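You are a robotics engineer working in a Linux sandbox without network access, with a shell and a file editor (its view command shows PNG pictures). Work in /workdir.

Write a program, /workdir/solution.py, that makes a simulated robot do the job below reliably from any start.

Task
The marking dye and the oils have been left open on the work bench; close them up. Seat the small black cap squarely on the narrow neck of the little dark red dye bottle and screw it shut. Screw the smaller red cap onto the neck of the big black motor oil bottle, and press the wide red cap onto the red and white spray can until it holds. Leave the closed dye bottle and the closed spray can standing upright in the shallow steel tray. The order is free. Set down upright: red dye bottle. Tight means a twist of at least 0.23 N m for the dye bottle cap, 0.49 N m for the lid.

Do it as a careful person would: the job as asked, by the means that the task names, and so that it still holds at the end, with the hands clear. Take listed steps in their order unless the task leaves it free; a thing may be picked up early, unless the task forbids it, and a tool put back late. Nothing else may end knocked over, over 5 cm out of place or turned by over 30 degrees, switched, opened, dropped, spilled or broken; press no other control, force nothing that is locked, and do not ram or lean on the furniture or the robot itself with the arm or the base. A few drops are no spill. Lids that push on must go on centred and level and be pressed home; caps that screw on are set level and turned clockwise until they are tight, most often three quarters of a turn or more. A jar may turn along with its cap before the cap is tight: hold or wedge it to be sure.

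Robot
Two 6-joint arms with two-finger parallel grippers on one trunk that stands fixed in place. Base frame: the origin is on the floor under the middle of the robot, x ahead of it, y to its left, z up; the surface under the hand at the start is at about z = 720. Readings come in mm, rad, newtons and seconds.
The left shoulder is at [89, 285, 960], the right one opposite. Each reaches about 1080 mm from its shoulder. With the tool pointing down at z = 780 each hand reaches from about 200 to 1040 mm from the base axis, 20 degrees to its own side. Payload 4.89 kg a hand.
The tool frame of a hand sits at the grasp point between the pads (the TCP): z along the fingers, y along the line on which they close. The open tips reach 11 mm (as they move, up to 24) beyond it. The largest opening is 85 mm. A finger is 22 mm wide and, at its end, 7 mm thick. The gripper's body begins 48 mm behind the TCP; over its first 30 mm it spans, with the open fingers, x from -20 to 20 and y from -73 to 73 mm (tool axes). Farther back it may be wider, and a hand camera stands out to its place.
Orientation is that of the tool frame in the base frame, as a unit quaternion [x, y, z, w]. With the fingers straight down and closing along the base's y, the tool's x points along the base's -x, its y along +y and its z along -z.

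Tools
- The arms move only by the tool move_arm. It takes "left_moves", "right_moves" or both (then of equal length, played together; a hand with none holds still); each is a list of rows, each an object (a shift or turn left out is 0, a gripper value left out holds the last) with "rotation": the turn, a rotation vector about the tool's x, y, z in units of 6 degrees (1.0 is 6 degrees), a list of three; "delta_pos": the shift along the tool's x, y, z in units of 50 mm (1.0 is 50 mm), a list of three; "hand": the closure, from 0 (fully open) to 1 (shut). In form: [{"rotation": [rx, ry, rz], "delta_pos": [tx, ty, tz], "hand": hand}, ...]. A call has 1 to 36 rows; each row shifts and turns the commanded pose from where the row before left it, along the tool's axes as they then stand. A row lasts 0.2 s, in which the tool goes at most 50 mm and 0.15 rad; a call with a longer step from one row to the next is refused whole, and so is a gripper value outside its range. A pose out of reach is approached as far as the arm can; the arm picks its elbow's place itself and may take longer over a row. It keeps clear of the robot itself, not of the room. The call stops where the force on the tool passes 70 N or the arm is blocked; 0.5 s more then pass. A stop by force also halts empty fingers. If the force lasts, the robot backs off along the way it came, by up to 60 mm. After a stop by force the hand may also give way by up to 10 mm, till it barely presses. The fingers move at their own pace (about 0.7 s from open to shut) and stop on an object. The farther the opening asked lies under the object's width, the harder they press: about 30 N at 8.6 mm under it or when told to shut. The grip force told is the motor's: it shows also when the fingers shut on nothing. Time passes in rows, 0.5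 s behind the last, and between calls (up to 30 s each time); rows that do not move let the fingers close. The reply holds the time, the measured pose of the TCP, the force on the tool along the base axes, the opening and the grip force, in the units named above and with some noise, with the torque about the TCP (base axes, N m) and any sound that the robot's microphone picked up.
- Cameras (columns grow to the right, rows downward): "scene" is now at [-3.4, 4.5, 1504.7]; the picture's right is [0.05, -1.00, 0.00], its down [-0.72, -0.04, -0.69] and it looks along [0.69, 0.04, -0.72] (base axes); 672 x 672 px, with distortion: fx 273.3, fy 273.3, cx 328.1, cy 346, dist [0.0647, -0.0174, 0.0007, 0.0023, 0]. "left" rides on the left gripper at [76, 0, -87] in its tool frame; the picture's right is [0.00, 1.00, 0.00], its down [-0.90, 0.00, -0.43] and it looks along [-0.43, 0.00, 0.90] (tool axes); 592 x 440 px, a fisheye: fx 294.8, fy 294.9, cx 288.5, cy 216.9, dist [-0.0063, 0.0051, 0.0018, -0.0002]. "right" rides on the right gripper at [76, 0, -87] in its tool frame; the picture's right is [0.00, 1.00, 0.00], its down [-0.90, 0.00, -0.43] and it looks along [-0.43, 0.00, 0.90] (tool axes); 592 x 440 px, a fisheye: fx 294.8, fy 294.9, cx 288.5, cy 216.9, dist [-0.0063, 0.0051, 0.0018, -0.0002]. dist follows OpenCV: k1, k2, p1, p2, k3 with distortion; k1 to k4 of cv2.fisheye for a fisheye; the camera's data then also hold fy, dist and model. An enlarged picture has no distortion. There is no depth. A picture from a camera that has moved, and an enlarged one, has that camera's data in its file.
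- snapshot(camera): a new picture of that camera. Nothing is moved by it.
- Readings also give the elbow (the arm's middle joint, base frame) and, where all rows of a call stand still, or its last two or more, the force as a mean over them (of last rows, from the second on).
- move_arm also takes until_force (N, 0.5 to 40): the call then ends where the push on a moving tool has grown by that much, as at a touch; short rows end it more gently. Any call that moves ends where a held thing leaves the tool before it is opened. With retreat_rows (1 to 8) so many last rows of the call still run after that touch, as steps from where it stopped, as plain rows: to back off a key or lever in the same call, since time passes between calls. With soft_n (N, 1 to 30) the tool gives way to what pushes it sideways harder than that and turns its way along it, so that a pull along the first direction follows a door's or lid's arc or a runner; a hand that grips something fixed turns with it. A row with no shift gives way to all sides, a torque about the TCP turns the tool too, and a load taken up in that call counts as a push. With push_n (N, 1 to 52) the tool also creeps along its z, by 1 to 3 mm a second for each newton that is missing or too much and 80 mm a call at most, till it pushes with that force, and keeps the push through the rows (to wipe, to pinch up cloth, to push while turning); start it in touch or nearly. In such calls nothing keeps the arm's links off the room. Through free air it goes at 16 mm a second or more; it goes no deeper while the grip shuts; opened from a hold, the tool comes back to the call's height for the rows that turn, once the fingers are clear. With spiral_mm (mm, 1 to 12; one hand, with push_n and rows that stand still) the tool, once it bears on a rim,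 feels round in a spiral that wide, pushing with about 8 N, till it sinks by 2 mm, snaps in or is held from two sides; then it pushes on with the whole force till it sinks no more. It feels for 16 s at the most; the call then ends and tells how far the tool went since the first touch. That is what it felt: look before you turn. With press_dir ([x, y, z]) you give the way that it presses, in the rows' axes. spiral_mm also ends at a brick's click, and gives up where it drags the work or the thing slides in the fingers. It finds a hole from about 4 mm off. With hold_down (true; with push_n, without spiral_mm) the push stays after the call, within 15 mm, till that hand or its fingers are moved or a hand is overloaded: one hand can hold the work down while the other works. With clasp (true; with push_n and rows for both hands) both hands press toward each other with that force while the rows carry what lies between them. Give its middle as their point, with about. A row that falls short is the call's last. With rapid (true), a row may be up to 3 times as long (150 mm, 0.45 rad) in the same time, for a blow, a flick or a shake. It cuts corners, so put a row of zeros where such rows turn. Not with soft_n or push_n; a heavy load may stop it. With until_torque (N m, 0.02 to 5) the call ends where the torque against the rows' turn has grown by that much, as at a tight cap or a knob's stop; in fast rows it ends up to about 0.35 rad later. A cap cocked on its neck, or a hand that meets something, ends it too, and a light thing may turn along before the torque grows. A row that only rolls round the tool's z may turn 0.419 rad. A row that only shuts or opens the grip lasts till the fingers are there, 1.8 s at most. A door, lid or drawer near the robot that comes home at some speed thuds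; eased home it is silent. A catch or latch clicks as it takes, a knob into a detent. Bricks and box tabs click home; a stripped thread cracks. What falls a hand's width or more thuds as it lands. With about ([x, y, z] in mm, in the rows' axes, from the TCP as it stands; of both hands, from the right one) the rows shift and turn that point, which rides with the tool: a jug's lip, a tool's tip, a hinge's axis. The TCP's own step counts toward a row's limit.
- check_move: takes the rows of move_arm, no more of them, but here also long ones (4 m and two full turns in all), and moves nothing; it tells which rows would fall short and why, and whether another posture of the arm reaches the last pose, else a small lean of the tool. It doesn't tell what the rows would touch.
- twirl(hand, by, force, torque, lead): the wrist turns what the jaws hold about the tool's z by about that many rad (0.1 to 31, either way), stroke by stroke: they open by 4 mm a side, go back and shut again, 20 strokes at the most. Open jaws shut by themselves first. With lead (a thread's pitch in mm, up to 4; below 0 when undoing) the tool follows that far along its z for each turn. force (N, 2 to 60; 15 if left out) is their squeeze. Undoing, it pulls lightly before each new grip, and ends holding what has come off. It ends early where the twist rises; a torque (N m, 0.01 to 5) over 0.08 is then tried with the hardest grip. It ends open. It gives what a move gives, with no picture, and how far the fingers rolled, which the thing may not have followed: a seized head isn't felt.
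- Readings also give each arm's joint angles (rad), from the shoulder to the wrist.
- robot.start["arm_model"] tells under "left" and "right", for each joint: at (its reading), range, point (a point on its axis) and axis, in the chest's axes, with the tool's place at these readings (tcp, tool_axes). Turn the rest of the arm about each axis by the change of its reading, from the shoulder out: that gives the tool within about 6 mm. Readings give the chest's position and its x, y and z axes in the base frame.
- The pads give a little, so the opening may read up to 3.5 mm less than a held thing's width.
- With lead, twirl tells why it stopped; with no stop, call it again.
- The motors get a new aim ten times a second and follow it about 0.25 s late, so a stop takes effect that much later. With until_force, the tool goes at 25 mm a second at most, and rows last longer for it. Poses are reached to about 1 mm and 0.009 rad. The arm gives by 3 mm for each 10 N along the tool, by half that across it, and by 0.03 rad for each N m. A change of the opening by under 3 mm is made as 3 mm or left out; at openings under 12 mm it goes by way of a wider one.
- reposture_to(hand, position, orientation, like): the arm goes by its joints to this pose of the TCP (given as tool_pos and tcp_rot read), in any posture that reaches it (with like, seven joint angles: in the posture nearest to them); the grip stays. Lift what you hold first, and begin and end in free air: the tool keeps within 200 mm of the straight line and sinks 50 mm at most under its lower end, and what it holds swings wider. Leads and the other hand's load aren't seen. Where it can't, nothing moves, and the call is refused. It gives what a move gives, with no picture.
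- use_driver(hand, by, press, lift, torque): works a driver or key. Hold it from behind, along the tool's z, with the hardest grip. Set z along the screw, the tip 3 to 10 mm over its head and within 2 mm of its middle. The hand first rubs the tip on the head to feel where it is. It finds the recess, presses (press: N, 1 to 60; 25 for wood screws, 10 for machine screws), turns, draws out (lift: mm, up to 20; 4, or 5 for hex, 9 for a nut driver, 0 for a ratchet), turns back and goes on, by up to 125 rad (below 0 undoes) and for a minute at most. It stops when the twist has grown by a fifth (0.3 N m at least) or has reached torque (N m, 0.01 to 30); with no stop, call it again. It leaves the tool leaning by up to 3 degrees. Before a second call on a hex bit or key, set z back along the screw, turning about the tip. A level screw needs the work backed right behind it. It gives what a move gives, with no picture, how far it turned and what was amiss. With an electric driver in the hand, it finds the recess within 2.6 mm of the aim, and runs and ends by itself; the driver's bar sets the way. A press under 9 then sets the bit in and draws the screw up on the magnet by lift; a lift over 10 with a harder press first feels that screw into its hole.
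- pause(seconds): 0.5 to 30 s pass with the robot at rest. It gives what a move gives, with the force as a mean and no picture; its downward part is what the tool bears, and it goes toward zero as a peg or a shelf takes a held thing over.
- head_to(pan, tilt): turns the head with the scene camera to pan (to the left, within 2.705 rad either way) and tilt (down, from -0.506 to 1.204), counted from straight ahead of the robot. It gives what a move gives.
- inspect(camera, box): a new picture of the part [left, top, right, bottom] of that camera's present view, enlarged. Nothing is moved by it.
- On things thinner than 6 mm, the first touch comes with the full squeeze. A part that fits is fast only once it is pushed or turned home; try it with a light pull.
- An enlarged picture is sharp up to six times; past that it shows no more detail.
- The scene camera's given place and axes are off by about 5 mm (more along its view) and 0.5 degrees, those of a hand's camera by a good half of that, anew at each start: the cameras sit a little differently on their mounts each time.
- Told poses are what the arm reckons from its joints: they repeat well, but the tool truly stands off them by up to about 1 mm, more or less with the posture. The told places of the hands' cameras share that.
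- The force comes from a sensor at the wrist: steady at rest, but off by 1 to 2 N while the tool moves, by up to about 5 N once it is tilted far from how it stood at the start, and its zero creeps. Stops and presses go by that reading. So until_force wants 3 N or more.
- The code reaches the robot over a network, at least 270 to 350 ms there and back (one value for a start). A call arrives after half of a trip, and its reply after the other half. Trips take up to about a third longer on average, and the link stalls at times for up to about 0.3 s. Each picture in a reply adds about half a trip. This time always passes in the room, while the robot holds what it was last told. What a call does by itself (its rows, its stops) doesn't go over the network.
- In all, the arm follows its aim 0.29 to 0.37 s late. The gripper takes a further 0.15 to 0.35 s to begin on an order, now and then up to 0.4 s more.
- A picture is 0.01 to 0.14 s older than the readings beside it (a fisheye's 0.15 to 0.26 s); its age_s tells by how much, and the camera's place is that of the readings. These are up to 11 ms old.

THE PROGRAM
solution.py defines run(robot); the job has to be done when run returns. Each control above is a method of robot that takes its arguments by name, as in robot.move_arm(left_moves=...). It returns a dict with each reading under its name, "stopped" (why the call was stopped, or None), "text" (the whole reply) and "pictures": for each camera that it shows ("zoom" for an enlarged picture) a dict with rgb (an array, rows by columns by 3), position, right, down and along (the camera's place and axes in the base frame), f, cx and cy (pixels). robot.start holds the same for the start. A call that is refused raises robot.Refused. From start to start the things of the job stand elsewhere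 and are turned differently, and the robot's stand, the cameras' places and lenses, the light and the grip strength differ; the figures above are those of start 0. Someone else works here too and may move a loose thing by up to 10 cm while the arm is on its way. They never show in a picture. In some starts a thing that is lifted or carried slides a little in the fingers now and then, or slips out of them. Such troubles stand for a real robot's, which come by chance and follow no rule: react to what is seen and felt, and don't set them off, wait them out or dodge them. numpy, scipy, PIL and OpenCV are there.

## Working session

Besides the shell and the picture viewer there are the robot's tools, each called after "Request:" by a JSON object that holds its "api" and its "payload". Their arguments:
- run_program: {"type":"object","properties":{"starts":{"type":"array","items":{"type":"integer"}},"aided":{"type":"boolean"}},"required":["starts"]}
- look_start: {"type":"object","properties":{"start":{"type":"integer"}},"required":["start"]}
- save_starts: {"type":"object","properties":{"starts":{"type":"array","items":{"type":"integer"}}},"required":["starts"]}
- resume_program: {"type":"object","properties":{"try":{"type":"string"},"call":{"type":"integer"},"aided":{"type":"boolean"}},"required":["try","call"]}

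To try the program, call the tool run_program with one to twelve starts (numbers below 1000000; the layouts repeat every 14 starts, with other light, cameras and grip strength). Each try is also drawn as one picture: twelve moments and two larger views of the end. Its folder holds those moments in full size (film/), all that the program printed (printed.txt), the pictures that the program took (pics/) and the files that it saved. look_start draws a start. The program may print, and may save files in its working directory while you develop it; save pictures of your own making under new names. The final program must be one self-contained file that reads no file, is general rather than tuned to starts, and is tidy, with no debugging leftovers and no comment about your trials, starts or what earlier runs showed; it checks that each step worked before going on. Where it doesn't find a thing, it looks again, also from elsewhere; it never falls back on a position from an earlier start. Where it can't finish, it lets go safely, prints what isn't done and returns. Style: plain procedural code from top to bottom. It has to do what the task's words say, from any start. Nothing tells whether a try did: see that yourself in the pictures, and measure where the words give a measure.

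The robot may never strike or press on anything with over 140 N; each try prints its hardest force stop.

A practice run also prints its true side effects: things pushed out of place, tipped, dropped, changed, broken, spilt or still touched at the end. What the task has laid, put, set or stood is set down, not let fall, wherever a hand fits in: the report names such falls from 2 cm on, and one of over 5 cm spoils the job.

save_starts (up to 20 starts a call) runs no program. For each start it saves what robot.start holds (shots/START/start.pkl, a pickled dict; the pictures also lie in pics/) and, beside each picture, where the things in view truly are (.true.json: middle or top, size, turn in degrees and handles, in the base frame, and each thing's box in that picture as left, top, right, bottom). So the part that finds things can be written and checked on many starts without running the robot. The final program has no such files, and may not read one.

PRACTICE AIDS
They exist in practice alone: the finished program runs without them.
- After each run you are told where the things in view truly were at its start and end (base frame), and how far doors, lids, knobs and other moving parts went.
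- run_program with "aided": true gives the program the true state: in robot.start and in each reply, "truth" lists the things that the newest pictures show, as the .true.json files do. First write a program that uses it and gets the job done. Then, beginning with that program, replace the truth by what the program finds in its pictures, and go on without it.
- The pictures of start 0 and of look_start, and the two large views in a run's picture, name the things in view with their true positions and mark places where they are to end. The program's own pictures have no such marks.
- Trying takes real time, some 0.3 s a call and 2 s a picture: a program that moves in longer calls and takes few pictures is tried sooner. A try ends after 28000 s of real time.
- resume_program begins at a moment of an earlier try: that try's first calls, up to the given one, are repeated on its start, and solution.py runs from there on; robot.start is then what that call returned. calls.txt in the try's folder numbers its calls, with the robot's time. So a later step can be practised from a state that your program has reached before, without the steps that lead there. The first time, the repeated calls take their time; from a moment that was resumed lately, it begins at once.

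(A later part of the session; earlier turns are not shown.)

```bash
cd /workdir; cat src/f_job.py
```

```text
# ---------------------------------------------------------------- gripping

def grip_at(pose, name):
    """How a hand at that pose holds the thing: its foot and the balls that cover it, in the tool's axes."""
    axes, radius = tool_axes(pose), WIDTH[name] / 2
    foot = axes.T @ (foot_of(name) - pose[:3]) * [1, 0, 1]
    heights = np.linspace(radius * 0.6, max(BULK[name][-1][0] - radius * 0.6, radius * 0.6), 5)
    load = [(*(foot + z * axes[2]), radius + 2) for z in heights]
    return {'name': name, 'foot': foot, 'yaw': pose[3], 'tilt': pose[4], 'load': load}


def pose_with(grip, foot, yaw):
    """The pose that brings the foot of the gripped thing to that point."""
    pose = np.array([*foot, yaw, grip['tilt']])
    pose[:3] -= tool_axes(pose) @ grip['foot']
    return pose


def foot_in(hand, grip):
    return reading(hand, 'tool_pos') + measured_axes(hand) @ grip['foot']


def settled(hand, what):
    call('pause', seconds=0.6)
    return reading(hand, what)


def is_gripping(hand, name):
    """Whether the fingers press on something as wide as that thing; the can's thin cap gives a little."""
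    short = WIDTH[name] - settled(hand, 'gripper_width')
    return -3 < short < (11 if name == 'can cap' else 5) and reading(hand, 'grip_force') > 3


def close_on(hand, name, opening=0.0):
    set_opening(hand, opening)
    return is_gripping(hand, name)


def lift(hand, name, by):
    """Lift what the hand has closed on; return its grip."""
    grip = grip_at(pose_of(hand), name)
    state['held'] = (hand, grip, foot_of(name))
    del state['places'][name]
    glide(hand, raised(pose_of(hand), by), step=20.0)
    check_grip(hand, grip)
    return grip


def check_grip(hand, grip):
    if not is_gripping(hand, grip['name']):
        raise RuntimeError(f"the {grip['name']} has slipped")


def let_go(hand, opening, then):
    state['held'] = None
    set_opening(hand, opening)
    glide(hand, then, step=20.0)


# ---------------------------------------------------------------- putting a cap on

def cap_opening(cap):
    return min(85.0, WIDTH[cap] + 20)


def cap_grasps(hand, cap):
    poses = np.vstack([fan(foot_of(cap, TIP_HEIGHT[cap] + 7 + 10 * abs(np.sin(np.radians(tilt)))), [tilt],
                           (0, 0, tip_reach(WIDTH[cap]) - 7)) for tilt in (0, -7, 7, -14, 14, -22, 22, -30, 30)])
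    stages = [raised(poses, 70), raised(poses, 35), poses]
    return stages, merit(hand, stages, cap_opening(cap), [cap], alone=True)


def cap_seats(hand, grip, vessel):
    poses = np.array([pose_with(grip, foot_of(vessel, SEATED[vessel]), yaw) for yaw in YAWS])
    stages = [raised(poses, HEIGHT[vessel] - SEATED[vessel] + 35), poses]
    return stages, merit(hand, stages, cap_opening(vessel + ' cap'), [vessel], alone=True)


def hand_for_cap(vessel):
    cap, scores = vessel + ' cap', {}
    upright = {'foot': np.array([0, 0, tip_reach(WIDTH[cap]) + TIP_HEIGHT[cap]]), 'tilt': 0.0}
    for hand in SIDE:
        stages, gaps = cap_grasps(hand, cap)
        scores[hand] = min((gaps - 0.4 * np.abs(stages[0][:, 4])).max(), cap_seats(hand, upright, vessel)[1].max())
        scores[hand] -= 0.01 * np.linalg.norm(foot_of(vessel) - shoulder(hand))
    return max(scores, key=scores.get)


def pick_cap(hand, cap):
    set_opening(hand, cap_opening(cap))
    locate(hand, cap)
    stages, gaps = cap_grasps(hand, cap)
    above, _, grasp = go_to_best(hand, stages, gaps, 0.4 * np.abs(stages[0][:, 4]))
    confirm(hand, cap)
    glide(hand, raised(grasp, HEIGHT[cap] + 4), step=20.0)
    blocked = feel(hand, grasp, 6.0) and pose_of(hand)[2] > grasp[2] + 2.5
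    if blocked or not close_on(hand, cap, WIDTH[cap] - 6 if cap == 'can cap' else 0):
        let_go(hand, cap_opening(cap), above)
        raise RuntimeError(f'the {cap} was missed')
    return lift(hand, cap, 70.0)


def holds_in_pull(hand, free):
    """Draw the cap up a little; if it takes up the vessel's weight, set it back and return True."""
    rise = 0.3 * (settled(hand, 'ft_force')[2] - free) + 4.5
    play(hand, [{'delta_pos': (measured_axes(hand)[2] * rise / 4 / 50).tolist()}] * 4)
    pull = free - settled(hand, 'ft_force')[2]
    if pull > 1.5:
        feel(hand, raised(pose_of(hand), -10), pull + 3, step=2.0)
    return pull > 1.5


def press_home(hand, free):
    """Press the cap on the can, harder if need be; return whether it holds."""
    set_opening(hand, 0)
    for force in (24.0, 34.0):
        play(hand, [{}] * 10, push_n=force, press_dir=(-measured_axes(hand)[2]).tolist())
        if holds_in_pull(hand, free):
            return True
    return False


def lower_cap(hand, grip, vessel, yaw, offset, hover):
    """Lower the cap, offset from the vessel's middle, until it touches; return the force borne before that."""
    settle(hand, pose_with(grip, foot_of(vessel, hover) + [*offset, 0.0], yaw))
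    check_grip(hand, grip)
    free = reading(hand, 'ft_force')[2]
    if not feel(hand, pose_with(grip, foot_of(vessel, SEATED[vessel] - 20) + [*offset, 0.0], yaw), 4.0, step=1.6):
        raise RuntimeError(f'the cap did not meet the {vessel}')
    return free


def find_neck(hand, grip, vessel, yaw):
    """Try the likeliest spots on the bottle's mouth until the cap sinks over the neck or holds on it.

    The cap may have slid along the fingers, so the first touch is off centre, to learn the mouth's height.
    """
    offsets = grid(3.6, 0.3)
    chance = np.exp(-(offsets ** 2).sum(axis=1) / 2.6)
    offset, hover, touches = 2.8 * tool_axes(pose_of(hand))[:2, 1], HEIGHT[vessel] + 14, []
    for _ in range(25):
        free = lower_cap(hand, grip, vessel, yaw, offset, hover)
        *tried, height = foot_in(hand, grip) - foot_of(vessel)
        if (touches and height < min(*touches[-2:], HEIGHT[vessel] + 4) - 10) or holds_in_pull(hand, free):
            return True
        touches.append(height)
        chance *= 0.1 + ramp(np.linalg.norm(offsets - tried, axis=1), 0.5, 1.3)
        offset, hover = offsets[chance.argmax()], max(height, HEIGHT[vessel]) + 4
        glide(hand, raised(pose_of(hand), foot_of(vessel, hover)[2] - foot_in(hand, grip)[2]), step=15.0)
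    return False


def seat_cap(hand, grip, vessel):
    """Bring the cap over the vessel and get it on; return the pose to withdraw to."""
    locate(hand, vessel, grip['load'])
    stages, gaps = cap_seats(hand, grip, vessel)
    above, _ = go_to_best(hand, stages, gaps, 0.06 * np.abs(wrapped(stages[0][:, 3] - grip['yaw'])), grip['load'])
    if vessel == 'can':
        seated = press_home(hand, lower_cap(hand, grip, vessel, above[3], (0.0, 0.0), HEIGHT[vessel] + 14))
    else:
        seated = find_neck(hand, grip, vessel, above[3])
    if not seated:
        glide(hand, above, step=15.0)
        raise RuntimeError(f'the cap would not go on the {vessel}')
    state['places'][vessel][:2] = foot_in(hand, grip)[:2]
    return above


def put_cap_on(vessel):
    hand, cap = hand_for_cap(vessel), vessel + ' cap'
    park(OTHER[hand])
    above = seat_cap(hand, pick_cap(hand, cap), vessel)
    state['closed'].add(vessel)
    let_go(hand, cap_opening(cap), above)


# ---------------------------------------------------------------- screwing a cap tight

def side_grasps(hand, name, heights, tilts):
    """Ways to take a bottle or the can by its body, with their gaps."""
    if name == 'oil':
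        yaws = state['places'][name][2] + np.arange(-360.0, 361.0, 180.0)
        poses = np.array([[*foot_of(name, z), yaw, tilt] for yaw in yaws for tilt in tilts for z in heights])
        poses[:, :2] -= 36.0 * unit(tool_axes(poses)[:, :2, 2])
    else:
        poses = np.vstack([fan(foot_of(name, z), tilts, (0, 0, 7)) for z in heights])
    stages = [backed(poses, 70.0), backed(poses, 35.0), poses]
    return stages, merit(hand, stages, 85.0, [name], alone=True)


def take_hold(hand, name, stages):
    if feel(hand, stages[-1], 6.0, step=5.0) or not close_on(hand, name):
        let_go(hand, 85, stages[0])
        raise RuntimeError(f'the {name} was missed')


def tightening_plans(vessel):
    """Pairs of hands at work, best first: (score, turning hand, its first pose, its stroke, the other's stages)."""
    cap, plans = vessel + ' cap', []
    turns = fan(foot_of(vessel, SEATED[vessel] + TIP_HEIGHT[cap]), [0], (0, 0, tip_reach(WIDTH[cap])))
    for hand, helper in OTHER.items():
        room = merit(hand, [turns, raised(turns, 45)], WIDTH[cap] + 14, [vessel], alone=True)
        centres, radii, _ = arm_balls(hand, turns, WIDTH[cap] + 14)
        stages, gaps = side_grasps(helper, vessel, *HOLDS[vessel])
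        for k in np.flatnonzero(gaps > max(NARROW, gaps.max() - 15)):
            theirs, their_radii, _ = arm_balls(helper, np.array([stages[0][k], stages[2][k]]), 85.0)
            free = np.minimum(room, gap_between(centres, radii, np.vstack(theirs), np.tile(their_radii, 2)))
            for count in (5, 10, 15, 28):
                least = np.lib.stride_tricks.sliding_window_view(free, count + 1).min(axis=1)
                gap, first = min(gaps[k], least.max()), turns[least.argmax() + count]
                if gap > NARROW:
                    plans.append((gap + 0.25 * count, hand, first, 10.0 * count, [poses[k] for poses in stages]))
    return sorted(plans, key=lambda plan: -plan[0])


def workable_plan(vessel):
    plans = tightening_plans(vessel)
    for _, hand, first, stroke, stages in plans[:4] + plans[4:100:6]:
        if route(OTHER[hand], stages[0], PARKED[OTHER[hand]], other_pose=first)[0] > NARROW:
            return hand, first, stroke, stages
    raise RuntimeError(f'there is no room for both hands at the {vessel} bottle')


def roll(hand, by, pace, **options):
    """Turn clockwise about the fingers, following the thread; return the angle turned and any stop."""
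    start, count = pose_of(hand)[3], int(np.ceil(by / pace))
    row = {'rotation': [0, 0, by / count / 6], 'delta_pos': [0, 0, by / count / 360 * THREAD_PITCH / 50]}
    stopped = play(hand, [row] * count, **options)
    return start - pose_of(hand)[3], stopped


def turn_until_tight(hand, vessel, first, stroke, slack):
    """Turn the gripped cap stroke by stroke, in small steps once it is snug; return the greatest twist."""
    cap, turned, twist, snug = vessel + ' cap', 0.0, 0.0, False
    for _ in range(60):
        left = stroke - (first[3] - pose_of(hand)[3])
        if left < 8:
            set_opening(hand, WIDTH[cap] + 14)
            glide(hand, np.append(pose_of(hand)[:3], first[3:]))
            if not close_on(hand, cap):
                break
        elif snug:
            turned += roll(hand, 4.0, 2.0)[0]
            twist = max(twist, settled(hand, 'torque')[2] - slack)
        else:
            angle, snug = roll(hand, left, 5.0, until_torque=0.12)
            turned += angle
        if twist > 1.45 * TIGHT[vessel] or turned > 720:
            break
    return twist


def screw_tight(vessel):
    def room():
        return max([plan[0] for plan in tightening_plans(vessel)], default=0.0)
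    cap, opening = vessel + ' cap', WIDTH[vessel + ' cap'] + 14
    if vessel == 'dye' and room() < 12:
        move_aside(vessel, room)
    measure(workable_plan(vessel)[0], vessel)
    hand, first, stroke, stages = workable_plan(vessel)
    helper = OTHER[hand]
    park(helper)
    set_opening(hand, opening)
    travel(hand, raised(first, 45))
    confirm(hand, vessel)
    if feel(hand, first, 5.0) or not close_on(hand, cap):
        let_go(hand, opening, raised(first, 45))
        raise RuntimeError(f'the {cap} was missed')
    slack = settled(hand, 'torque')[2]
    try:
        set_opening(helper, 85)
        travel(helper, stages[0])
        take_hold(helper, vessel, stages)
        twist = turn_until_tight(hand, vessel, first, stroke, slack)
        set_opening(hand, opening)
        let_go(helper, 85, stages[0])
        park(helper)
    finally:
        let_go(hand, opening, raised(pose_of(hand), 45))
    if twist < 1.2 * TIGHT[vessel]:
        raise RuntimeError(f'the {cap} took a twist of only {twist:.2f} N m')


# ---------------------------------------------------------------- carrying

def set_downs(hand, grip, spots):
    poses = np.array([pose_with(grip, spot, yaw) for spot in spots for yaw in YAWS])
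    stages, spared = [raised(poses, LIFT), poses, backed(poses, 35.0), backed(poses, 70.0)], ['tray', grip['name']]
    opening = min(85.0, WIDTH[grip['name']] + 14)
    return stages, np.minimum(merit(hand, stages, opening, spared, alone=True),
                              merit(hand, [poses], opening, spared, grip['load'], alone=True))


def carrying_plan(hand, name, spots):
    """The roomiest way to take the thing to one of the spots, as (gap, height, tilt, yaw) of the grasp."""
    best, other_pose = (-np.inf, *CARRIES[name][0], 0.0), PARKED[OTHER[hand]]
    for rank, (height, tilt) in enumerate(CARRIES[name]):
        stages, gaps = side_grasps(hand, name, [height], [tilt])
        grip = grip_at(stages[-1][0], name)
        downs, down_gaps = set_downs(hand, grip, spots)
        pairs = np.minimum.outer(gaps, down_gaps) - 0.01 * np.abs(np.subtract.outer(stages[0][:, 3], downs[0][:, 3]))
        take, put = np.unravel_index(pairs.argmax(), pairs.shape)
        gap = pairs[take, put]
        if gap - rank > max(best[0], 0):
            start = raised(stages[-1][take], LIFT)
            gap = min(gap, route(hand, downs[0][put], start, [name], grip['load'], other_pose)[0] + 3)
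        best = max(best, (gap - rank, height, tilt, stages[0][take, 3]))
    return best


def put_down(hand, grip):
    """Lower the held thing straight down until it stands, let go and back off."""
    feel(hand, raised(pose_of(hand), BENCH - 25 - foot_in(hand, grip)[2]), 5.0)
    state['places'][grip['name']] = np.array([*foot_in(hand, grip)[:2], 0.0])
    let_go(hand, min(85.0, WIDTH[grip['name']] + 14), backed(pose_of(hand), 70.0))


def carry(hand, name, spots):
    """Take the dye bottle or the can by its body and stand it on one of the spots, the first if it can."""
    set_opening(hand, 85)
    measure(hand, name)
    _, height, tilt, yaw = carrying_plan(hand, name, spots)
    stages, gaps = side_grasps(hand, name, [height], [tilt])
    stages = go_to_best(hand, stages, gaps, 0.1 * np.abs(stages[0][:, 3] - yaw))
    confirm(hand, name)
    take_hold(hand, name, stages)
    grip = lift(hand, name, LIFT)
    go_to_best(hand, *set_downs(hand, grip, spots), 4.0 * np.repeat(np.arange(len(spots)), len(YAWS)), grip['load'])
    check_grip(hand, grip)
    put_down(hand, grip)
    confirm(hand, name)


def move_aside(name, worth):
    """Stand the thing on a bare part of the bench where the next step is worth more than here."""
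    home, spots = state['places'][name], []
    for spot in state['bare']:
        gaps = [prism_distance(spot, place, BULK[other][0]) for other, place in state['places'].items() if other != name]
        if min(gaps) > 55:
            state['places'][name] = np.array([*spot[:2], 0.0])
            spots.append((worth(), spot))
    state['places'][name] = home
    spots = [spot for value, spot in sorted(spots, key=lambda s: -s[0])[:4] if value > worth() + 3]
    if spots:
        gap, hand = max((carrying_plan(hand, name, spots)[0], hand) for hand in SIDE)
        if gap > NARROW:
            carry(hand, name, spots)


def landing_room(name, spot):
    grips = [grip_at(fan(foot_of(name, height), [tilt], (0, 0, 7))[0], name) for height, tilt in CARRIES[name][:2]]
    return max(set_downs('left', grip, [spot])[1].max() for grip in grips)


def tray_spot(name):
    """The end of the tray that has room for this thing and leaves the most for the other."""
    other, places, yaw = 'dye' if name == 'can' else 'can', state['places'], np.radians(state['places']['tray'][2])
    ends = [foot_of('tray', TRAY_FLOOR) + 58.0 * end * np.array([np.cos(yaw), np.sin(yaw), 0.0]) for end in (-1, 1)]
    home, rooms = places[name], []
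    for spot, rest in (ends, ends[::-1]):
        rooms.append(landing_room(name, spot))
        if other in places and not in_tray(other):
            places[name] = np.array([*spot[:2], 0.0])
            rooms[-1] = min(rooms[-1], landing_room(other, rest))
            places[name] = home
    return ends[int(np.argmax(rooms))]


def stand_in_tray(name):
    def room():
        return carrying_plan('left', name, spots)[0]
    park('right')
    locate_tray()
    if in_tray(name):
        view_from('left', foot_of(name, 0.7 * HEIGHT[name]), (15, 0, -15), 260.0)
        confirm('left', name)
    else:
        spots = [tray_spot(name)]
        if room() < 8:
            move_aside(name, room)
        carry('left', name, spots)
        locate_tray()
    if not in_tray(name):
        raise RuntimeError(f'the {name} is not in the tray')
    state['stowed'].add(name)


# ---------------------------------------------------------------- the job

def recover():
    """Put down whatever a hand still holds, then open and withdraw both hands."""
    if state['held']:
        hand, grip, home = state['held']
        if is_gripping(hand, grip['name']):
            go_to_best(hand, *set_downs(hand, grip, [home]), load=grip['load'])
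        if reading(hand, 'gripper_width') > 10 and reading(hand, 'grip_force') > 3:
            put_down(hand, grip)
        else:
            state['places'][grip['name']] = np.array([*foot_in(hand, grip)[:2], 0.0])
            let_go(hand, 85, backed(pose_of(hand), 50.0))
    for hand in SIDE:
        set_opening(hand, 85)
    for hand in sorted(SIDE, key=lambda hand: -abs(pose_of(hand)[4])):
        park(hand)


def note_bare_spots():
    """Where the caps and the can stood, and between them, the bench will be bare."""
    row = [foot_of(name) for name in ('dye cap', 'oil cap', 'can cap', 'can') if name in state['places']]
    state['bare'] = row + [(a + b) / 2 for a, b in zip(row, row[1:])]


def run(robot):
    state.update(robot=robot, reply=robot.start, places={}, closed=set(), stowed=set(), bare=[], held=None)
    call('head_to', pan=0.0, tilt=0.95)
    state['lenses'] = {**robot.start['pictures'], 'scene': call('snapshot', camera='scene')['pictures']['scene']}
    steps = [('press the cap on the spray can', put_cap_on, 'can'), ('set the cap on the oil bottle', put_cap_on, 'oil'),
             ('set the cap on the dye bottle', put_cap_on, 'dye'), ('stand the spray can in the tray', stand_in_tray, 'can'),
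             ('screw the dye bottle shut', screw_tight, 'dye'), ('stand the dye bottle in the tray', stand_in_tray, 'dye'),
             ('screw the oil bottle shut', screw_tight, 'oil')]
    undone = []
    for words, step, name in steps:
        for _ in range(0 if name in [thing for _, thing in undone] else 4):
            attempt(survey)
            if not state['bare']:
                note_bare_spots()
            if attempt(step, name):
                break
            attempt(recover)
        else:
            undone.append((words, name))
    attempt(recover)
    for words, _ in undone:
        print('Not done:', words)
```

```bash
cd /workdir; cat src/d_see.py src/e_look.py
```

```text
# ---------------------------------------------------------------- finding things in a picture

def pixels_of(picture, points):
    rays = points - picture['position']
    depth = np.maximum(rays @ picture['along'], 1.0)
    return np.stack([picture['cx'] + picture['f'] * (rays @ picture['right']) / depth,
                     picture['cy'] + picture['f'] * (rays @ picture['down']) / depth], axis=-1).astype(np.float32)


def sample(image, pixels):
    return cv2.remap(image, pixels, None, cv2.INTER_LINEAR)


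def ramp(values, low, high):
    return np.clip((values - low) / (high - low), 0, 1)


def study(picture, point):
    """Add maps of the colours and of the edges' directions, as sharp as 2 mm at that point."""
    blur = max(1.0, 1.8 * picture['f'] / ((point - picture['position']) @ picture['along']))
    image = picture['rgb'].astype(np.float32)
    pixels = image[::6, ::6].reshape(-1, 3)
    bright = np.argsort(pixels.min(axis=1))[int(0.7 * len(pixels)):int(0.95 * len(pixels))]
    image /= np.median(pixels[bright], axis=0) + 1
    r, g, b = np.moveaxis(cv2.GaussianBlur(image, (0, 0), 0.6 * blur), 2, 0)
    light, tint, blue = (r + g + b) / 3, (r - g) / (r + g + 0.05), (b - g) / (b + g + 0.05)
    reddish, neutral = ramp(tint, 0.05, 0.12) * ramp((g - b) / (np.abs(r - g) + 0.02), 0.45, 0.25), ramp(np.abs(tint), 0.1, 0.05)
    red = reddish * np.maximum(ramp(tint, 0.27, 0.38), ramp(light, 0.42, 0.55))
    picture.update({'reddish': reddish, 'red': red, 'maroon': reddish * ramp(tint, 0.38, 0.3), 'neutral': neutral, 'black': neutral * ramp(light, 0.8, 0.5),
                    'steel': neutral * ramp(blue, 0.0, 0.025), 'bench': ramp(blue, 0.025, 0.01) * ramp(light, 0.3, 0.45)})
    down, right = np.gradient(cv2.GaussianBlur(np.log(image + 0.1), (0, 0), 0.6 * blur) * blur, axis=(0, 1))
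    edges = np.dstack([(right ** 2 - down ** 2).mean(axis=2), (2 * right * down).mean(axis=2), (right ** 2 + down ** 2).mean(axis=2)])
    edges = cv2.GaussianBlur(edges, (0, 0), 0.7 * blur)
    picture['edges'] = edges / (edges[..., 2:] + 0.04 * np.sqrt(edges[..., 2:]) + 1e-9)
    picture['edges'][..., 2] = 0.0  # the credit for an edge of any direction, given only where the view is blocked
    return picture


def section(level, yaw, count=32):
    """Points at even steps round a level section, and the direction along it at each."""
    height, length, width, corner = level if len(level) == 4 else (level[0], *[level[1]] * 3)
    turn = (np.arange(65) + 0.5) * np.pi / 32
    rim = np.sign(np.cos(turn)) * (length - corner) + 1j * np.sign(np.sin(turn)) * (width - corner) + corner * np.exp(1j * turn)
    way = np.append(0, np.cumsum(np.abs(np.diff(rim))))
    rim = np.interp((np.arange(count) + 0.5) * way[-1] / count, way, rim) * np.exp(1j * np.radians(yaw))
    points = np.stack([rim.real, rim.imag, np.full(count, BENCH + height)], axis=1)
    return points, unit(np.roll(points, -1, axis=0) - np.roll(points, 1, axis=0))


def outline(picture, shape, place, count=48):
    """Points along the thing's outline, counted from its foot, and the direction along it at each."""
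    corners = np.vstack([section(level, place[2], 96)[0] for level in shape])
    rays = corners + [*place[:2], 0.0] - picture['position']
    view = unit(rays.mean(axis=0))
    across = unit(np.cross(view, picture['down']))
    axes = np.stack([across, np.cross(view, across)])
    flat = (rays @ axes.T) / (rays @ view)[:, None]
    loop = cv2.convexHull((1000 * flat).astype(np.float32), returnPoints=False)[:, 0]
    loop = np.append(loop, loop[0])
    steps = np.diff(flat[loop], axis=0)
    way = np.append(0, np.cumsum(np.linalg.norm(steps, axis=1)))
    marks = (np.arange(count) + 0.5) * way[-1] / count
    along = unit(steps[np.searchsorted(way, marks) - 1])
    points = np.stack([np.interp(marks, way, corners[loop, k]) for k in range(3)], axis=1)
    return points, along @ axes


def edge_match(picture, feet, points, along):
    """How well edges in the picture follow the closed line of points, in all of its parts, for each foot."""
    tangents = np.diff(pixels_of(picture, feet.mean(axis=0) + np.array([points, points + along])), axis=0)[0] @ [1, 1j]
    twice = -(tangents / (np.abs(tangents) + 1e-9)) ** 2
    edges = sample(picture['edges'], pixels_of(picture, feet + points))
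    parts = (edges[..., 0] * twice.real + edges[..., 1] * twice.imag + edges[..., 2]).reshape(len(feet), 8, -1).mean(axis=2)
    return np.exp(np.log(np.maximum(parts, 0) + 0.1).mean(axis=1)) - 0.1


def likeness(picture, look, place, shifts):
    """How well the picture shows a thing of that look at each shift from the place, from 0 to 1."""
    feet = np.c_[shifts + place[:2], np.zeros(len(shifts))][:, None]
    edges, paints = [edge_match(picture, feet, *outline(picture, LOOKS[look]['body'], place))], []
    for level in LOOKS[look].get('rims', ()):
        points, along = section(level, place[2])
        edges.append(edge_match(picture, feet, points, along))
    for colour, slope, level in LOOKS[look]['paint']:
        points, along = section(level, place[2], 16)
        facing = np.cross(along, UP) * np.cos(np.radians(slope)) + UP * np.sin(np.radians(slope))
        seen = (facing * unit(picture['position'] - points - [*place[:2], 0.0])).sum(axis=1) > 0.25
        if seen.sum() > 1:
            paints.append(sample(picture[colour], pixels_of(picture, feet + points[seen])).mean(axis=1))
    return np.mean(edges, axis=0) * np.sqrt(np.mean(paints, axis=0) * (0.1 + 0.9 * np.min(paints, axis=0))) if paints else 0 * edges[0]


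def grid(reach, step):
    line = np.arange(-reach, reach + step / 2, step)
    return np.stack(np.meshgrid(line, line), axis=-1).reshape(-1, 2)


def best_near(picture, look, place, reach, step, turns):
    shifts, best = grid(reach, step), (-1.0, place)
    for turn in turns if look in ('oil', 'closed oil', 'tray') else [0.0]:
        scores = likeness(picture, look, place + [0, 0, turn], shifts)
        if scores.max() > best[0]:
            best = (scores.max(), place + np.append(shifts[scores.argmax()], turn))
    return best


def find(picture, look, spots, reach=32):
    """The best match for a thing of that look within reach of the spots, as (likeness, place)."""
    seeds = [best_near(picture, look, np.array([x, y, 0.0]), reach, 4, range(0, 180, 10)) for x, y in spots]
    found = []
    for _, place in sorted(seeds, key=lambda seed: -seed[0])[:5]:
        _, place = best_near(picture, look, place, 4, 2, (-6, -3, 0, 3, 6))
        found.append(best_near(picture, look, place, 2, 1, (-2, -1, 0, 1, 2)))
    return max(found, key=lambda match: match[0])


def centre_of_rings(picture, look, place):
    """The point, near the place, about which a round thing seen from above is most nearly round."""
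    height, inner, outer = LOOKS[look]['rings']
    radii = np.arange(inner, outer, 0.2)[:, None]
    turn = np.linspace(0, 2 * np.pi, 90, endpoint=False)
    rings = np.stack(np.broadcast_arrays(radii * np.cos(turn), radii * np.sin(turn), BENCH + height), axis=-1)
    image = picture['rgb'].astype(np.float32)
    logs = cv2.GaussianBlur(np.log(image + 0.05 * image.mean()), (0, 0), 1.2)

    def roundness(centre):
        steps = np.diff(sample(logs, pixels_of(picture, rings + [*centre, 0.0])), axis=0)
        return ((steps / (np.abs(steps) + 0.05)).mean(axis=1) ** 2).sum()
    centre = place[:2]
    for reach, step in ((3.0, 0.5), (0.4, 0.1)):
        centre = max(centre + grid(reach, step), key=roundness)
    return np.append(centre, place[2])


# ---------------------------------------------------------------- looking

def look_of(name):
    return 'closed ' + name if name in state['closed'] else name


def foot_of(name, height=0.0):
    if name not in state['places']:
        raise RuntimeError(f'the {name} has not been found')
    return np.array([*state['places'][name][:2], BENCH + height])


def zoom(camera, point, spread):
    """A studied, enlarged picture about the point, reaching that many rad to each side."""
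    lens = state['lenses'][camera]
    if camera == 'scene':
        ray = np.array([lens['right'], lens['down'], lens['along']]) @ (point - lens['position'])
    else:
        ray = CAMERA_AXES @ (measured_axes(camera).T @ (point - reading(camera, 'tool_pos')) - CAMERA_ON_TOOL)
    off = np.arctan2(np.hypot(ray[0], ray[1]), ray[2])
    middle = [lens['cx'], lens['cy']] + lens['f'] * (np.tan(off) if camera == 'scene' else off) * unit(ray[:2])
    size = np.array(lens['rgb'].shape[1::-1])
    half = min(spread * lens['f'], size.min() / 2)
    middle = np.clip(middle, half, size - half)
    box = [int(edge) for edge in (*(middle - half), *(middle + half))]
    return study(dict(call('inspect', camera=camera, box=box)['pictures']['zoom']), point)


def view_from(hand, point, tilts, distance):
    """Bring the hand's camera that far from the point, facing it as steeply as it can."""
    poses = fan(point, tilts, CAMERA_ON_TOOL + distance * CAMERA_AXES[2])
    set_opening(hand, 85)
    go_to_best(hand, [poses], merit(hand, [poses], 85.0), -0.2 * poses[:, 4])


def views(with_head):
    """Pictures of the bench, each with the spots that it covers: from the head, then from either hand."""
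    def spots(near, far, right, left):
        return [(x, y) for x in range(near, far, 64) for y in range(right, left, 64)]
    park('right')
    park('left')
    if with_head:
        yield zoom('scene', np.array([430.0, -20.0, 760.0]), 0.58), spots(190, 720, -460, 420)
        yield zoom('scene', np.array([850.0, 180.0, 720.0]), 0.3), spots(620, 1060, -10, 380)
    for hand, x, y in (('left', 350, 220), ('right', 350, -30), ('right', 350, -280), ('left', 810, 180)):
        point = np.array([x, y, 780.0])
        view_from(hand, point, (25, 10, -5), 520.0)
        yield zoom(hand, point, 0.7), spots(x - 192, x + 257, y - 192, y + 193)
        park(hand)


def search(names, with_head):
    """Look for the things in one view after another; return those that turn up somewhere new."""
    places, missing, new = state['places'], list(names), []
    for picture, spots in views(with_head) if missing else ():
        for name in [name for name in missing if name != 'tray' or spots[0][0] > 600]:
            sure = 0.5 if name == 'tray' else 0.4
            if name in places:
                score, place = find(picture, look_of(name), [places[name][:2]], 20)
                if score > sure and np.linalg.norm(place[:2] - places[name][:2]) < 25:
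                    missing.remove(name)
                    continue
            score, place = find(picture, look_of(name), spots)
            if score > sure:
                places[name] = place
                missing.remove(name)
                new.append(name)
        if not missing:
            break
    return new


def survey():
    """Find all that is still to be handled and measure what is new; search again for what was mistaken."""
    places = state['places']
    names = [name for name in ('oil', 'can', 'dye') if name not in state['stowed']]
    names += [name + ' cap' for name in names if name not in state['closed']] + ([] if state['stowed'] else ['tray'])
    for with_head in (True, False):
        near = [name for name in search(names, with_head) if name != 'tray' and places[name][0] < 700]
        names = [name for name in near if not attempt(measure, 'left' if places[name][1] > 0 else 'right', name)]


def locate(hand, name, load=()):
    """Measure the thing's place from straight above, and again with the hand turned round.

    The error in the camera's mount turns with the hand and so drops out.
    """
    look, opening = look_of(name), float(reading(hand, 'gripper_width'))
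    first, second = np.nonzero(np.abs(np.abs(np.subtract.outer(YAWS, YAWS)) - 135) <= 45)
    for _ in range(3):
        top = foot_of(name, LOOKS[look]['rings'][0])
        views = [fan(foot_of(name, HEIGHT[name] + height), [0], CAMERA_ON_TOOL) for height in (190, 260, 340)]
        rooms = [merit(hand, [poses], opening, (), load) for poses in views]
        stages = [np.vstack([poses[which] for poses in views]) for which in (first, second)]
        gaps = np.concatenate([np.minimum(room[first], room[second]) for room in rooms])
        cost = 0.05 * (stages[0][:, 2] - np.abs(stages[0][:, 3] - stages[1][:, 3]))
        seen, turns = [], []
        for pose in go_to_best(hand, stages, gaps, cost, load):
            travel(hand, pose, load)
            picture = zoom(hand, top, 0.42)
            score, place = find(picture, look, [top[:2]], 24)
            if score < 0.3:
                raise RuntimeError(f'the {name} is not where it was')
            state['places'][name] = place = centre_of_rings(picture, look, place)
            if np.linalg.norm(place[:2] - top[:2]) > 12:
                break
            seen.append(place[0] + 1j * place[1])
            turns.append(np.exp(1j * np.radians(pose[3])))
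        else:
            centre = (seen[0] * turns[1] - seen[1] * turns[0]) / (turns[1] - turns[0])
            place[:2] = centre.real, centre.imag
            return
    raise RuntimeError(f'the {name} could not be measured')


def measure(hand, name):
    """Clear the way and locate the thing with that hand, or with the other if it stands far over on its side."""
    looker = hand if SIDE[hand] * foot_of(name)[1] > -200 else OTHER[hand]
    park(OTHER[looker])
    locate(looker, name)
    park(OTHER[hand])


def locate_tray():
    """Measure the tray's place with the left hand's camera, allowing for what stands in it."""
    places, point = state['places'], foot_of('tray', 22)
    view_from('left', point, (15, 0, -15), 330.0)
    picture = zoom('left', point, 0.6)
    for name in filter(in_tray, ('can', 'dye')):
        height, radius = BULK[name][-1][0], WIDTH[name] / 2 + 3
        hidden = pixels_of(picture, outline(picture, [(0, radius), (height, radius)], places[name])[0] + foot_of(name, -BENCH))
        cv2.fillConvexPoly(picture['edges'], hidden.astype(np.int32), (0.0, 0.0, 0.4))
        cv2.fillConvexPoly(picture['steel'], hidden.astype(np.int32), 0.8)
    score, place = find(picture, 'tray', point[:2] + grid(64, 64), 40)
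    if score < 0.33:
        raise RuntimeError('the tray is not where it was')
    shift = place[:2] - places['tray'][:2]
    places['tray'] = place
    for name in state['stowed'] if np.linalg.norm(shift) > 15 else ():
        places[name][:2] += shift


def in_tray(name):
    places = state['places']
    return name in places and prism_distance(foot_of(name, -50), places['tray'], BULK['tray'][0]) < 8 - WIDTH[name] / 2


def confirm(hand, name):
    """Make sure that the thing stands upright just ahead of the hand, on the bench or on the tray's floor."""
    point = foot_of(name, 0.7 * HEIGHT[name])
    picture = zoom(hand, point, 0.7)
    levels = [dict(picture, position=picture['position'] - floor * UP) for floor in (-3.0, 0.0, TRAY_FLOOR, 7.0)]
    if max(find(level, look_of(name), [point[:2]], 4)[0] for level in levels) < 0.3:
        raise RuntimeError(f'the {name} is not standing where it should')
```

```bash
cd /workdir; cat dev/hook.py dev/mk.sh dev/sum.py dev/mock.py dev/x1.py dev/pic.py dev/mont.py; ls runs | tail -8
```

```text
# ---- dev hooks
import builtins, pickle, time
_log = open('log.txt', 'w'); np.set_printoptions(precision=1, suppress=True, linewidth=200)
def log(*a): builtins.print('%4.0f' % state['reply']['time_s'], *a, file=_log, flush=True)
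def print(*a): log('PRINT', *a); builtins.print(*a)
TRUE = {}
def key_of(t):
    if t['name'] == 'lid': return 'can cap' if max(t['size']) > 60 else 'oil cap'
    return {'dye bottle cap':'dye cap','marking dye bottle':'dye','motor oil bottle':'oil','steel parts tray':'tray','penetrating oil can':'can'}.get(t['name'])
_call = call
def call(control, **a):
    r = _call(control, **a)
    for t in r.get('truth') or []:
        k = key_of(t)
        if k and 'centre' in t:
            if k in TRUE and np.linalg.norm(np.subtract(t['centre'][:2], TRUE[k]['centre'][:2])) > 8 and k in state['places'] and np.linalg.norm(state['places'][k][:2] - t['centre'][:2]) > 8 and k[:3] not in state['closed'] - {k}: log('MOVED', k, TRUE[k]['centre'], t['centre'], t['tilt'])
            TRUE[k] = t
    if r.get('heard'): log('heard', r['heard'])
    if r.get('stopped') and not ('until_force' in a or 'until_torque' in a): log('STOP', r['stopped'][:100])
    if r.get('stopped') and 'left the tool' in r['stopped']: log('LEFT', r['stopped'][:100])
    return r
def hs(h): return '%s %s F%s w%.1f g%.0f' % (h[0], pose_of(h), reading(h, 'ft_force'), reading(h, 'gripper_width'), reading(h, 'grip_force'))
def wrap(name, after):
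    f = globals()[name]
    def g(*a, **k):
        r = f(*a, **k); after(r, *a, **k); return r
    g.__name__ = name; globals()[name] = g
def err(n): return (state['places'][n][:2] - TRUE[n]['centre'][:2]) if n in TRUE and n in state['places'] else ''
SC = []
wrap('find', lambda r, p, look, spots, reach=32: SC.append('%s%s %.2f' % (look, '*' * (len(spots) > 1), r[0])))
def sc(): s = ', '.join(SC); SC.clear(); return s
wrap('locate', lambda r, h, n, load=(): log('locate', h[0], n, state['places'][n], 'err', err(n), 'z%.0f' % pose_of(h)[2], sc()))
wrap('locate_tray', lambda r: log('tray', state['places']['tray'], 'err', err('tray'), sc()))
wrap('confirm', lambda r, h, n: log('confirm', max(sc().split(', ')[-4:])))
wrap('lower_cap', lambda r, h, g, v, *a: log('touch', v, foot_in(h, g) - foot_of(v) - [0, 0, SEATED[v]], 'tilt', TRUE[v + ' cap']['tilt'] if v + ' cap' in TRUE else ''))
wrap('survey', lambda r: log('survey', sc()))
wrap('feel', lambda r, h, goal, force, step=4.0: log('feel', r, hs(h), 'short %.1f' % np.linalg.norm(goal[:3] - pose_of(h)[:3])))
wrap('is_gripping', lambda r, h, n: log('grip', n, r, hs(h)))
_settled = settled
def settled(h, w):
    r = _settled(h, w); state['last'] = r; return r
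wrap('holds_in_pull', lambda r, h, free: log('pull', r, '%.1f' % (free - state['last'][2]), hs(h)))
wrap('roll', lambda r, h, by, pace, **o: by > 5 and log('roll %.0f' % r[0], bool(r[1])))
wrap('turn_until_tight', lambda r, h, v, first, stroke, slack: log('twist %.2f' % r, v, 'slack %.2f' % slack, 'stroke', stroke, hs(h)))
wrap('attempt', lambda r, step, *a: (not r or step.__name__ not in ('survey', 'recover', 'measure')) and log('==', step.__name__, *a, r, '' if r else sc()))
wrap('run', lambda r, robot: log('END', {k: (t['centre'], t['tilt']) for k, t in TRUE.items()}))
LAST = {}
_call2 = call
def call(control, **a):
    r = _call2(control, **a)
    if state.get('held') and r.get('truth'):
        hand, grip, _ = state['held']
        for t in r['truth']:
            if key_of(t) == grip['name'] and 'centre' in t:
                rel = measured_axes(hand).T @ (np.array(t['centre']) - reading(hand, 'tool_pos'))
                if LAST.get('g') is not grip: LAST.update(g=grip, rel=grip['foot'] + t['size'][2] / 2 * tool_axes(np.array([0, 0, 0, 0, grip['tilt']]))[2])
                if np.abs(rel - LAST['rel']).max() > 2.5:
                    log('SLID', grip['name'], rel - LAST['rel'], 'tilt', t['tilt'], hs(hand)); LAST.update(rel=rel)
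    return r
cd /workdir; cat src/a_head.py src/b_arm.py src/c_move.py src/d_see.py src/e_look.py src/f_job.py $@ > solution.py
import sys,re,glob,numpy as np
for d in sys.argv[1:]:
    L=open(d+'/log.txt').read().splitlines(); lo={}; errs=[]; tw=[]; pulls=[]; odd=[]
    for l in L:
        w=l.split()
        if len(w)<2: continue
        if w[1] in('locate','survey','confirm','tray'):
            for n,s in re.findall(r'([a-z][a-z ]*\*?) (\d\.\d\d)',l[5+len(w[1]):]):
                k=w[1][0]; lo[k]=min(lo.get(k,(9,'')),(float(s),n.strip()))
        if w[1]=='locate':
            m=re.search(r'err \[\s*(\S+)\s+(\S+?)\s*\]',l)
            if m: errs.append(np.hypot(float(m[1]),float(m[2])))
        if w[1]=='touch': pulls.append(w[2][0]+'%.0f'%float(l.split(']')[0].split()[-1]))
        if w[1]=='pull' and (w[2]=='True' or float(w[3])>0.9): pulls.append('(%s)'%w[3])
        if w[1]=='twist': tw.append(w[2])
        if w[1] in('PRINT','MOVED','STOP','LEFT','SLID') or (w[1]=='==' and 'False' in l) or (w[1]=='heard' and 'snap' not in l) or (w[1]=='grip' and 'False' in l) or (w[1]=='survey' and '*' in l): odd.append(l[:150])
    seats=sum(1 for l in L if ' feel ' in l)
    print(d[5:],'t',L[-1].split()[0],'err%.1f'%max(errs,default=0),'tw',*tw,'pulls',' '.join(pulls),'low','; '.join(k+':%s %.2f'%v[::-1] for k,v in lo.items()))
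    for l in odd: print('    ',l)
# kinematic stand-in: runs the job's planning without the simulator
import sys, json, time, traceback, builtins
src=''.join(open(f).read() for f in ('src/a_head.py','src/b_arm.py','src/c_move.py','src/d_see.py','src/e_look.py','src/f_job.py'))
exec(compile(src,'sol','exec'))
def key_of(t):
    if t['name'] == 'lid': return 'can cap' if max(t['size']) > 60 else 'oil cap'
    return {'dye bottle cap':'dye cap','marking dye bottle':'dye','motor oil bottle':'oil','steel parts tray':'tray','penetrating oil can':'can'}.get(t['name'])
CAPS={0:(471,150),1:(230,145),3:(225,100),4:(294,100),5:(328,150),7:(368,150),8:(246,150),9:(309,100),10:(314,50),12:(330,196)}
CAPS.update({int(k):v for k,v in json.load(open('dev/caps.json')).items()})
def layout(s):
    P={}
    for t in json.load(open(f'shots/{s}/pics/000_scene.true.json'))['things']:
        k=key_of(t)
        if k: P[k]=np.array([*t['centre'][:2],t['yaw']],float)
    x,y=CAPS[s%14]
    P.update({'dye cap':np.array([x,y,0.]),'oil cap':np.array([x-30,y-100,0.]),'can cap':np.array([x-20,y-240,0.])})
    return P
class Mock:
    class Refused(Exception): pass
    def __init__(s):
        s.p={h:np.array(PARKED[h][:3]) for h in SIDE}; s.R={h:tool_axes(np.array(PARKED[h])) for h in SIDE}; s.w={h:85. for h in SIDE}; s.t=0; s.n=0; s.start=s.reply()
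    def reply(s):
        s.n+=1
        r={'stopped':None,'text':'','time_s':s.t,'pictures':{'scene':{}}}
        for h in SIDE: r.update({h+'_tool_pos':s.p[h].copy(),h+'_tcp_rot':Rotation.from_matrix(s.R[h]).as_quat(),h+'_gripper_width':s.w[h],h+'_ft_force':[0,0,0],h+'_torque':[0,0,9.0*(W.get('turn',0)>265)],h+'_grip_force':0})
        return r
    def move_arm(s,**k):
        for h in SIDE:
            for row in k.get(h+'_moves',[]):
                d=50*np.array(row.get('delta_pos',[0,0,0.])); w=6*np.array(row.get('rotation',[0,0,0.]))
                assert np.linalg.norm(d)<=50 and np.linalg.norm(w)<=8.6,(d,w)
                s.p[h]=s.p[h]+s.R[h]@d; s.R[h]=s.R[h]@Rotation.from_rotvec(w,degrees=True).as_matrix(); s.t+=0.2
                if 'hand' in row: s.w[h]=85*(1-row['hand'])
        s.t+=1
        return s.reply()
    def check_move(s,**k): return {'text':''}
    def head_to(s,**k): return s.reply()
    def snapshot(s,**k): return s.reply()
    def pause(s,seconds): s.t+=seconds; return s.reply()
LOG=[]; W={}
def print(*a,**k): LOG.append(' '.join(map(str,a)))
def zoom(camera,point,spread): state['robot'].t+=1; return {}
def find(picture,look,spots,reach=32):
    n=look.replace('closed ','')
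    if n in W and np.abs(np.array(spots)-W[n][:2]).max(axis=1).min()<reach+6: return 0.9,W[n].copy()
    return 0.1,np.array([*spots[0],0.])
def centre_of_rings(picture,look,place): return place
def is_gripping(hand,name): set_opening(hand,WIDTH[name]); return True
def press_home(hand,free): return True
def holds_in_pull(hand,free): return True
def locate_tray(): view_from('left', foot_of('tray', 22), (15, 0, -15), 330.0)
def wrap(name, after):
    f = globals()[name]
    def g(*a, **k):
        r = f(*a, **k); after(r, *a, **k); return r
    g.__name__ = name; globals()[name] = g
wrap('lift',lambda r,h,n,by:(W.pop(n),LOG.append('%s%.0f'%(h[0],r['tilt']))))
wrap('put_down',lambda r,h,g:W.update({g['name']:state['places'][g['name']].copy()}))
wrap('move_aside',lambda r,*a:LOG.append('aside'))
wrap('workable_plan',lambda r,v:W.update(turn=0))
wrap('turn_until_tight',lambda r,h,v,f,stroke,sl:LOG.append('%s %s/%d'%(v,h[0],stroke)))
feel0=feel
def feel(hand,goal,force,step=4.0):
    if force==4.0: feel0(hand,raised(goal,18),force,step); return True
    feel0(hand,goal,force,step); return False
roll0=roll
def roll(hand,by,pace,**o):
    by=min(by,max(1,270-W['turn'])); W['turn']+=by; return roll0(hand,by,pace)[0],W['turn']>260
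def trial(P):
    W.clear(); W.update({k:v.copy() for k,v in P.items()}); m=Mock(); state.clear(); LOG.clear(); t=time.time()
    run(m); res='FAIL' if any('Not done' in l for l in LOG) else 'ok'
    return '%s %s sim %.0f calls %d cpu %.0f'%(res,LOG,m.t,m.n,time.time()-t)
def shaken(s):
    P=layout(s%14)
    if s<14: return P,''
    rng=np.random.default_rng(s); n=rng.choice(['dye','can','dye cap','oil cap','can cap','dye','can','oil']); x0=P['oil cap'][0]
    for i in range(200):
        a=rng.uniform(0,6.28); q=P[n]+[*(rng.uniform(40,100)*np.array([np.cos(a),np.sin(a)])),0]
        r=BULK[n][0][1]
        if q[0]<max(x0-20,200) or q[0]>max(P[k][0] for k in('dye','can','oil'))+30 or q[1]>330: continue
        if all(prism_distance(np.array([*q[:2],720.]),P[k],BULK[k][0])>r+25 for k in P if k!=n): P[n]=q; return P,'%s->%s'%(n,q[:2].round())
    return P,'same'
if __name__=='__main__':
    for s in (range(*map(int,sys.argv[1].split(':'))) if ':' in sys.argv[1] else map(int,sys.argv[1:])):
        P,note=shaken(s); builtins.print(s,note,trial(P),flush=True)
def run(robot):
    state.update(robot=robot, reply=robot.start, places={}, closed=set(), stowed=set(), bare=[], held=None)
    h = 'right'
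    def rep(tag):
        t = TRUE.get('can', {}); c = TRUE.get('can cap', {})
        log(tag, hs(h), 'T', reading(h, 'torque') * 10, t.get('centre'), t.get('tilt'), c.get('centre'), state['reply'].get('stopped'))
    call('pause', seconds=0.6); rep('p')
    for k in range(12):
        play(h, [{'delta_pos': (measured_axes(h)[2] * 5 / 50).tolist()}] * 2); rep('m')
# pic.py run time... -> names of the zoom pictures taken nearest those times
import sys,glob
d=sys.argv[1]; T=[float(l.split()[1]) for l in open(d+'/calls.txt') if 'inspect' in l]; F=sorted(glob.glob(d+'/pics/*_zoom.png'),key=lambda f:int(f.split('/')[-1].split('_')[0]))
assert len(T)==len(F),(len(T),len(F))
for t in map(float,sys.argv[2:]): print(F[min(range(len(T)),key=lambda i:abs(T[i]-t))])
import sys, cv2, numpy as np
# usage: mont.py out cols size gamma files...
out,cols,size,g=sys.argv[1],int(sys.argv[2]),int(sys.argv[3]),float(sys.argv[4])
ims=[]
for f in sys.argv[5:]:
    im=cv2.imread(f); h,w=im.shape[:2]; s=size/max(h,w)
    im=cv2.resize(im,(int(w*s),int(h*s)),interpolation=cv2.INTER_AREA)
    im=(255*(im/255.)**g).astype(np.uint8)
    c=np.zeros((size,size,3),np.uint8); c[:im.shape[0],:im.shape[1]]=im
    cv2.putText(c,'/'.join(f.split('/')[-3:]).replace('pics/','').replace('.png','')[-28:],(4,14),0,0.45,(0,255,255),1); ims.append(c)
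while len(ims)%cols: ims.append(np.zeros_like(ims[0]))
cv2.imwrite(out,np.vstack([np.hstack(ims[i:i+cols]) for i in range(0,len(ims),cols)]))
025_start31
025_start32
025_start37
025_start40
025_start41
025_start42
026_start32
027_start32
```

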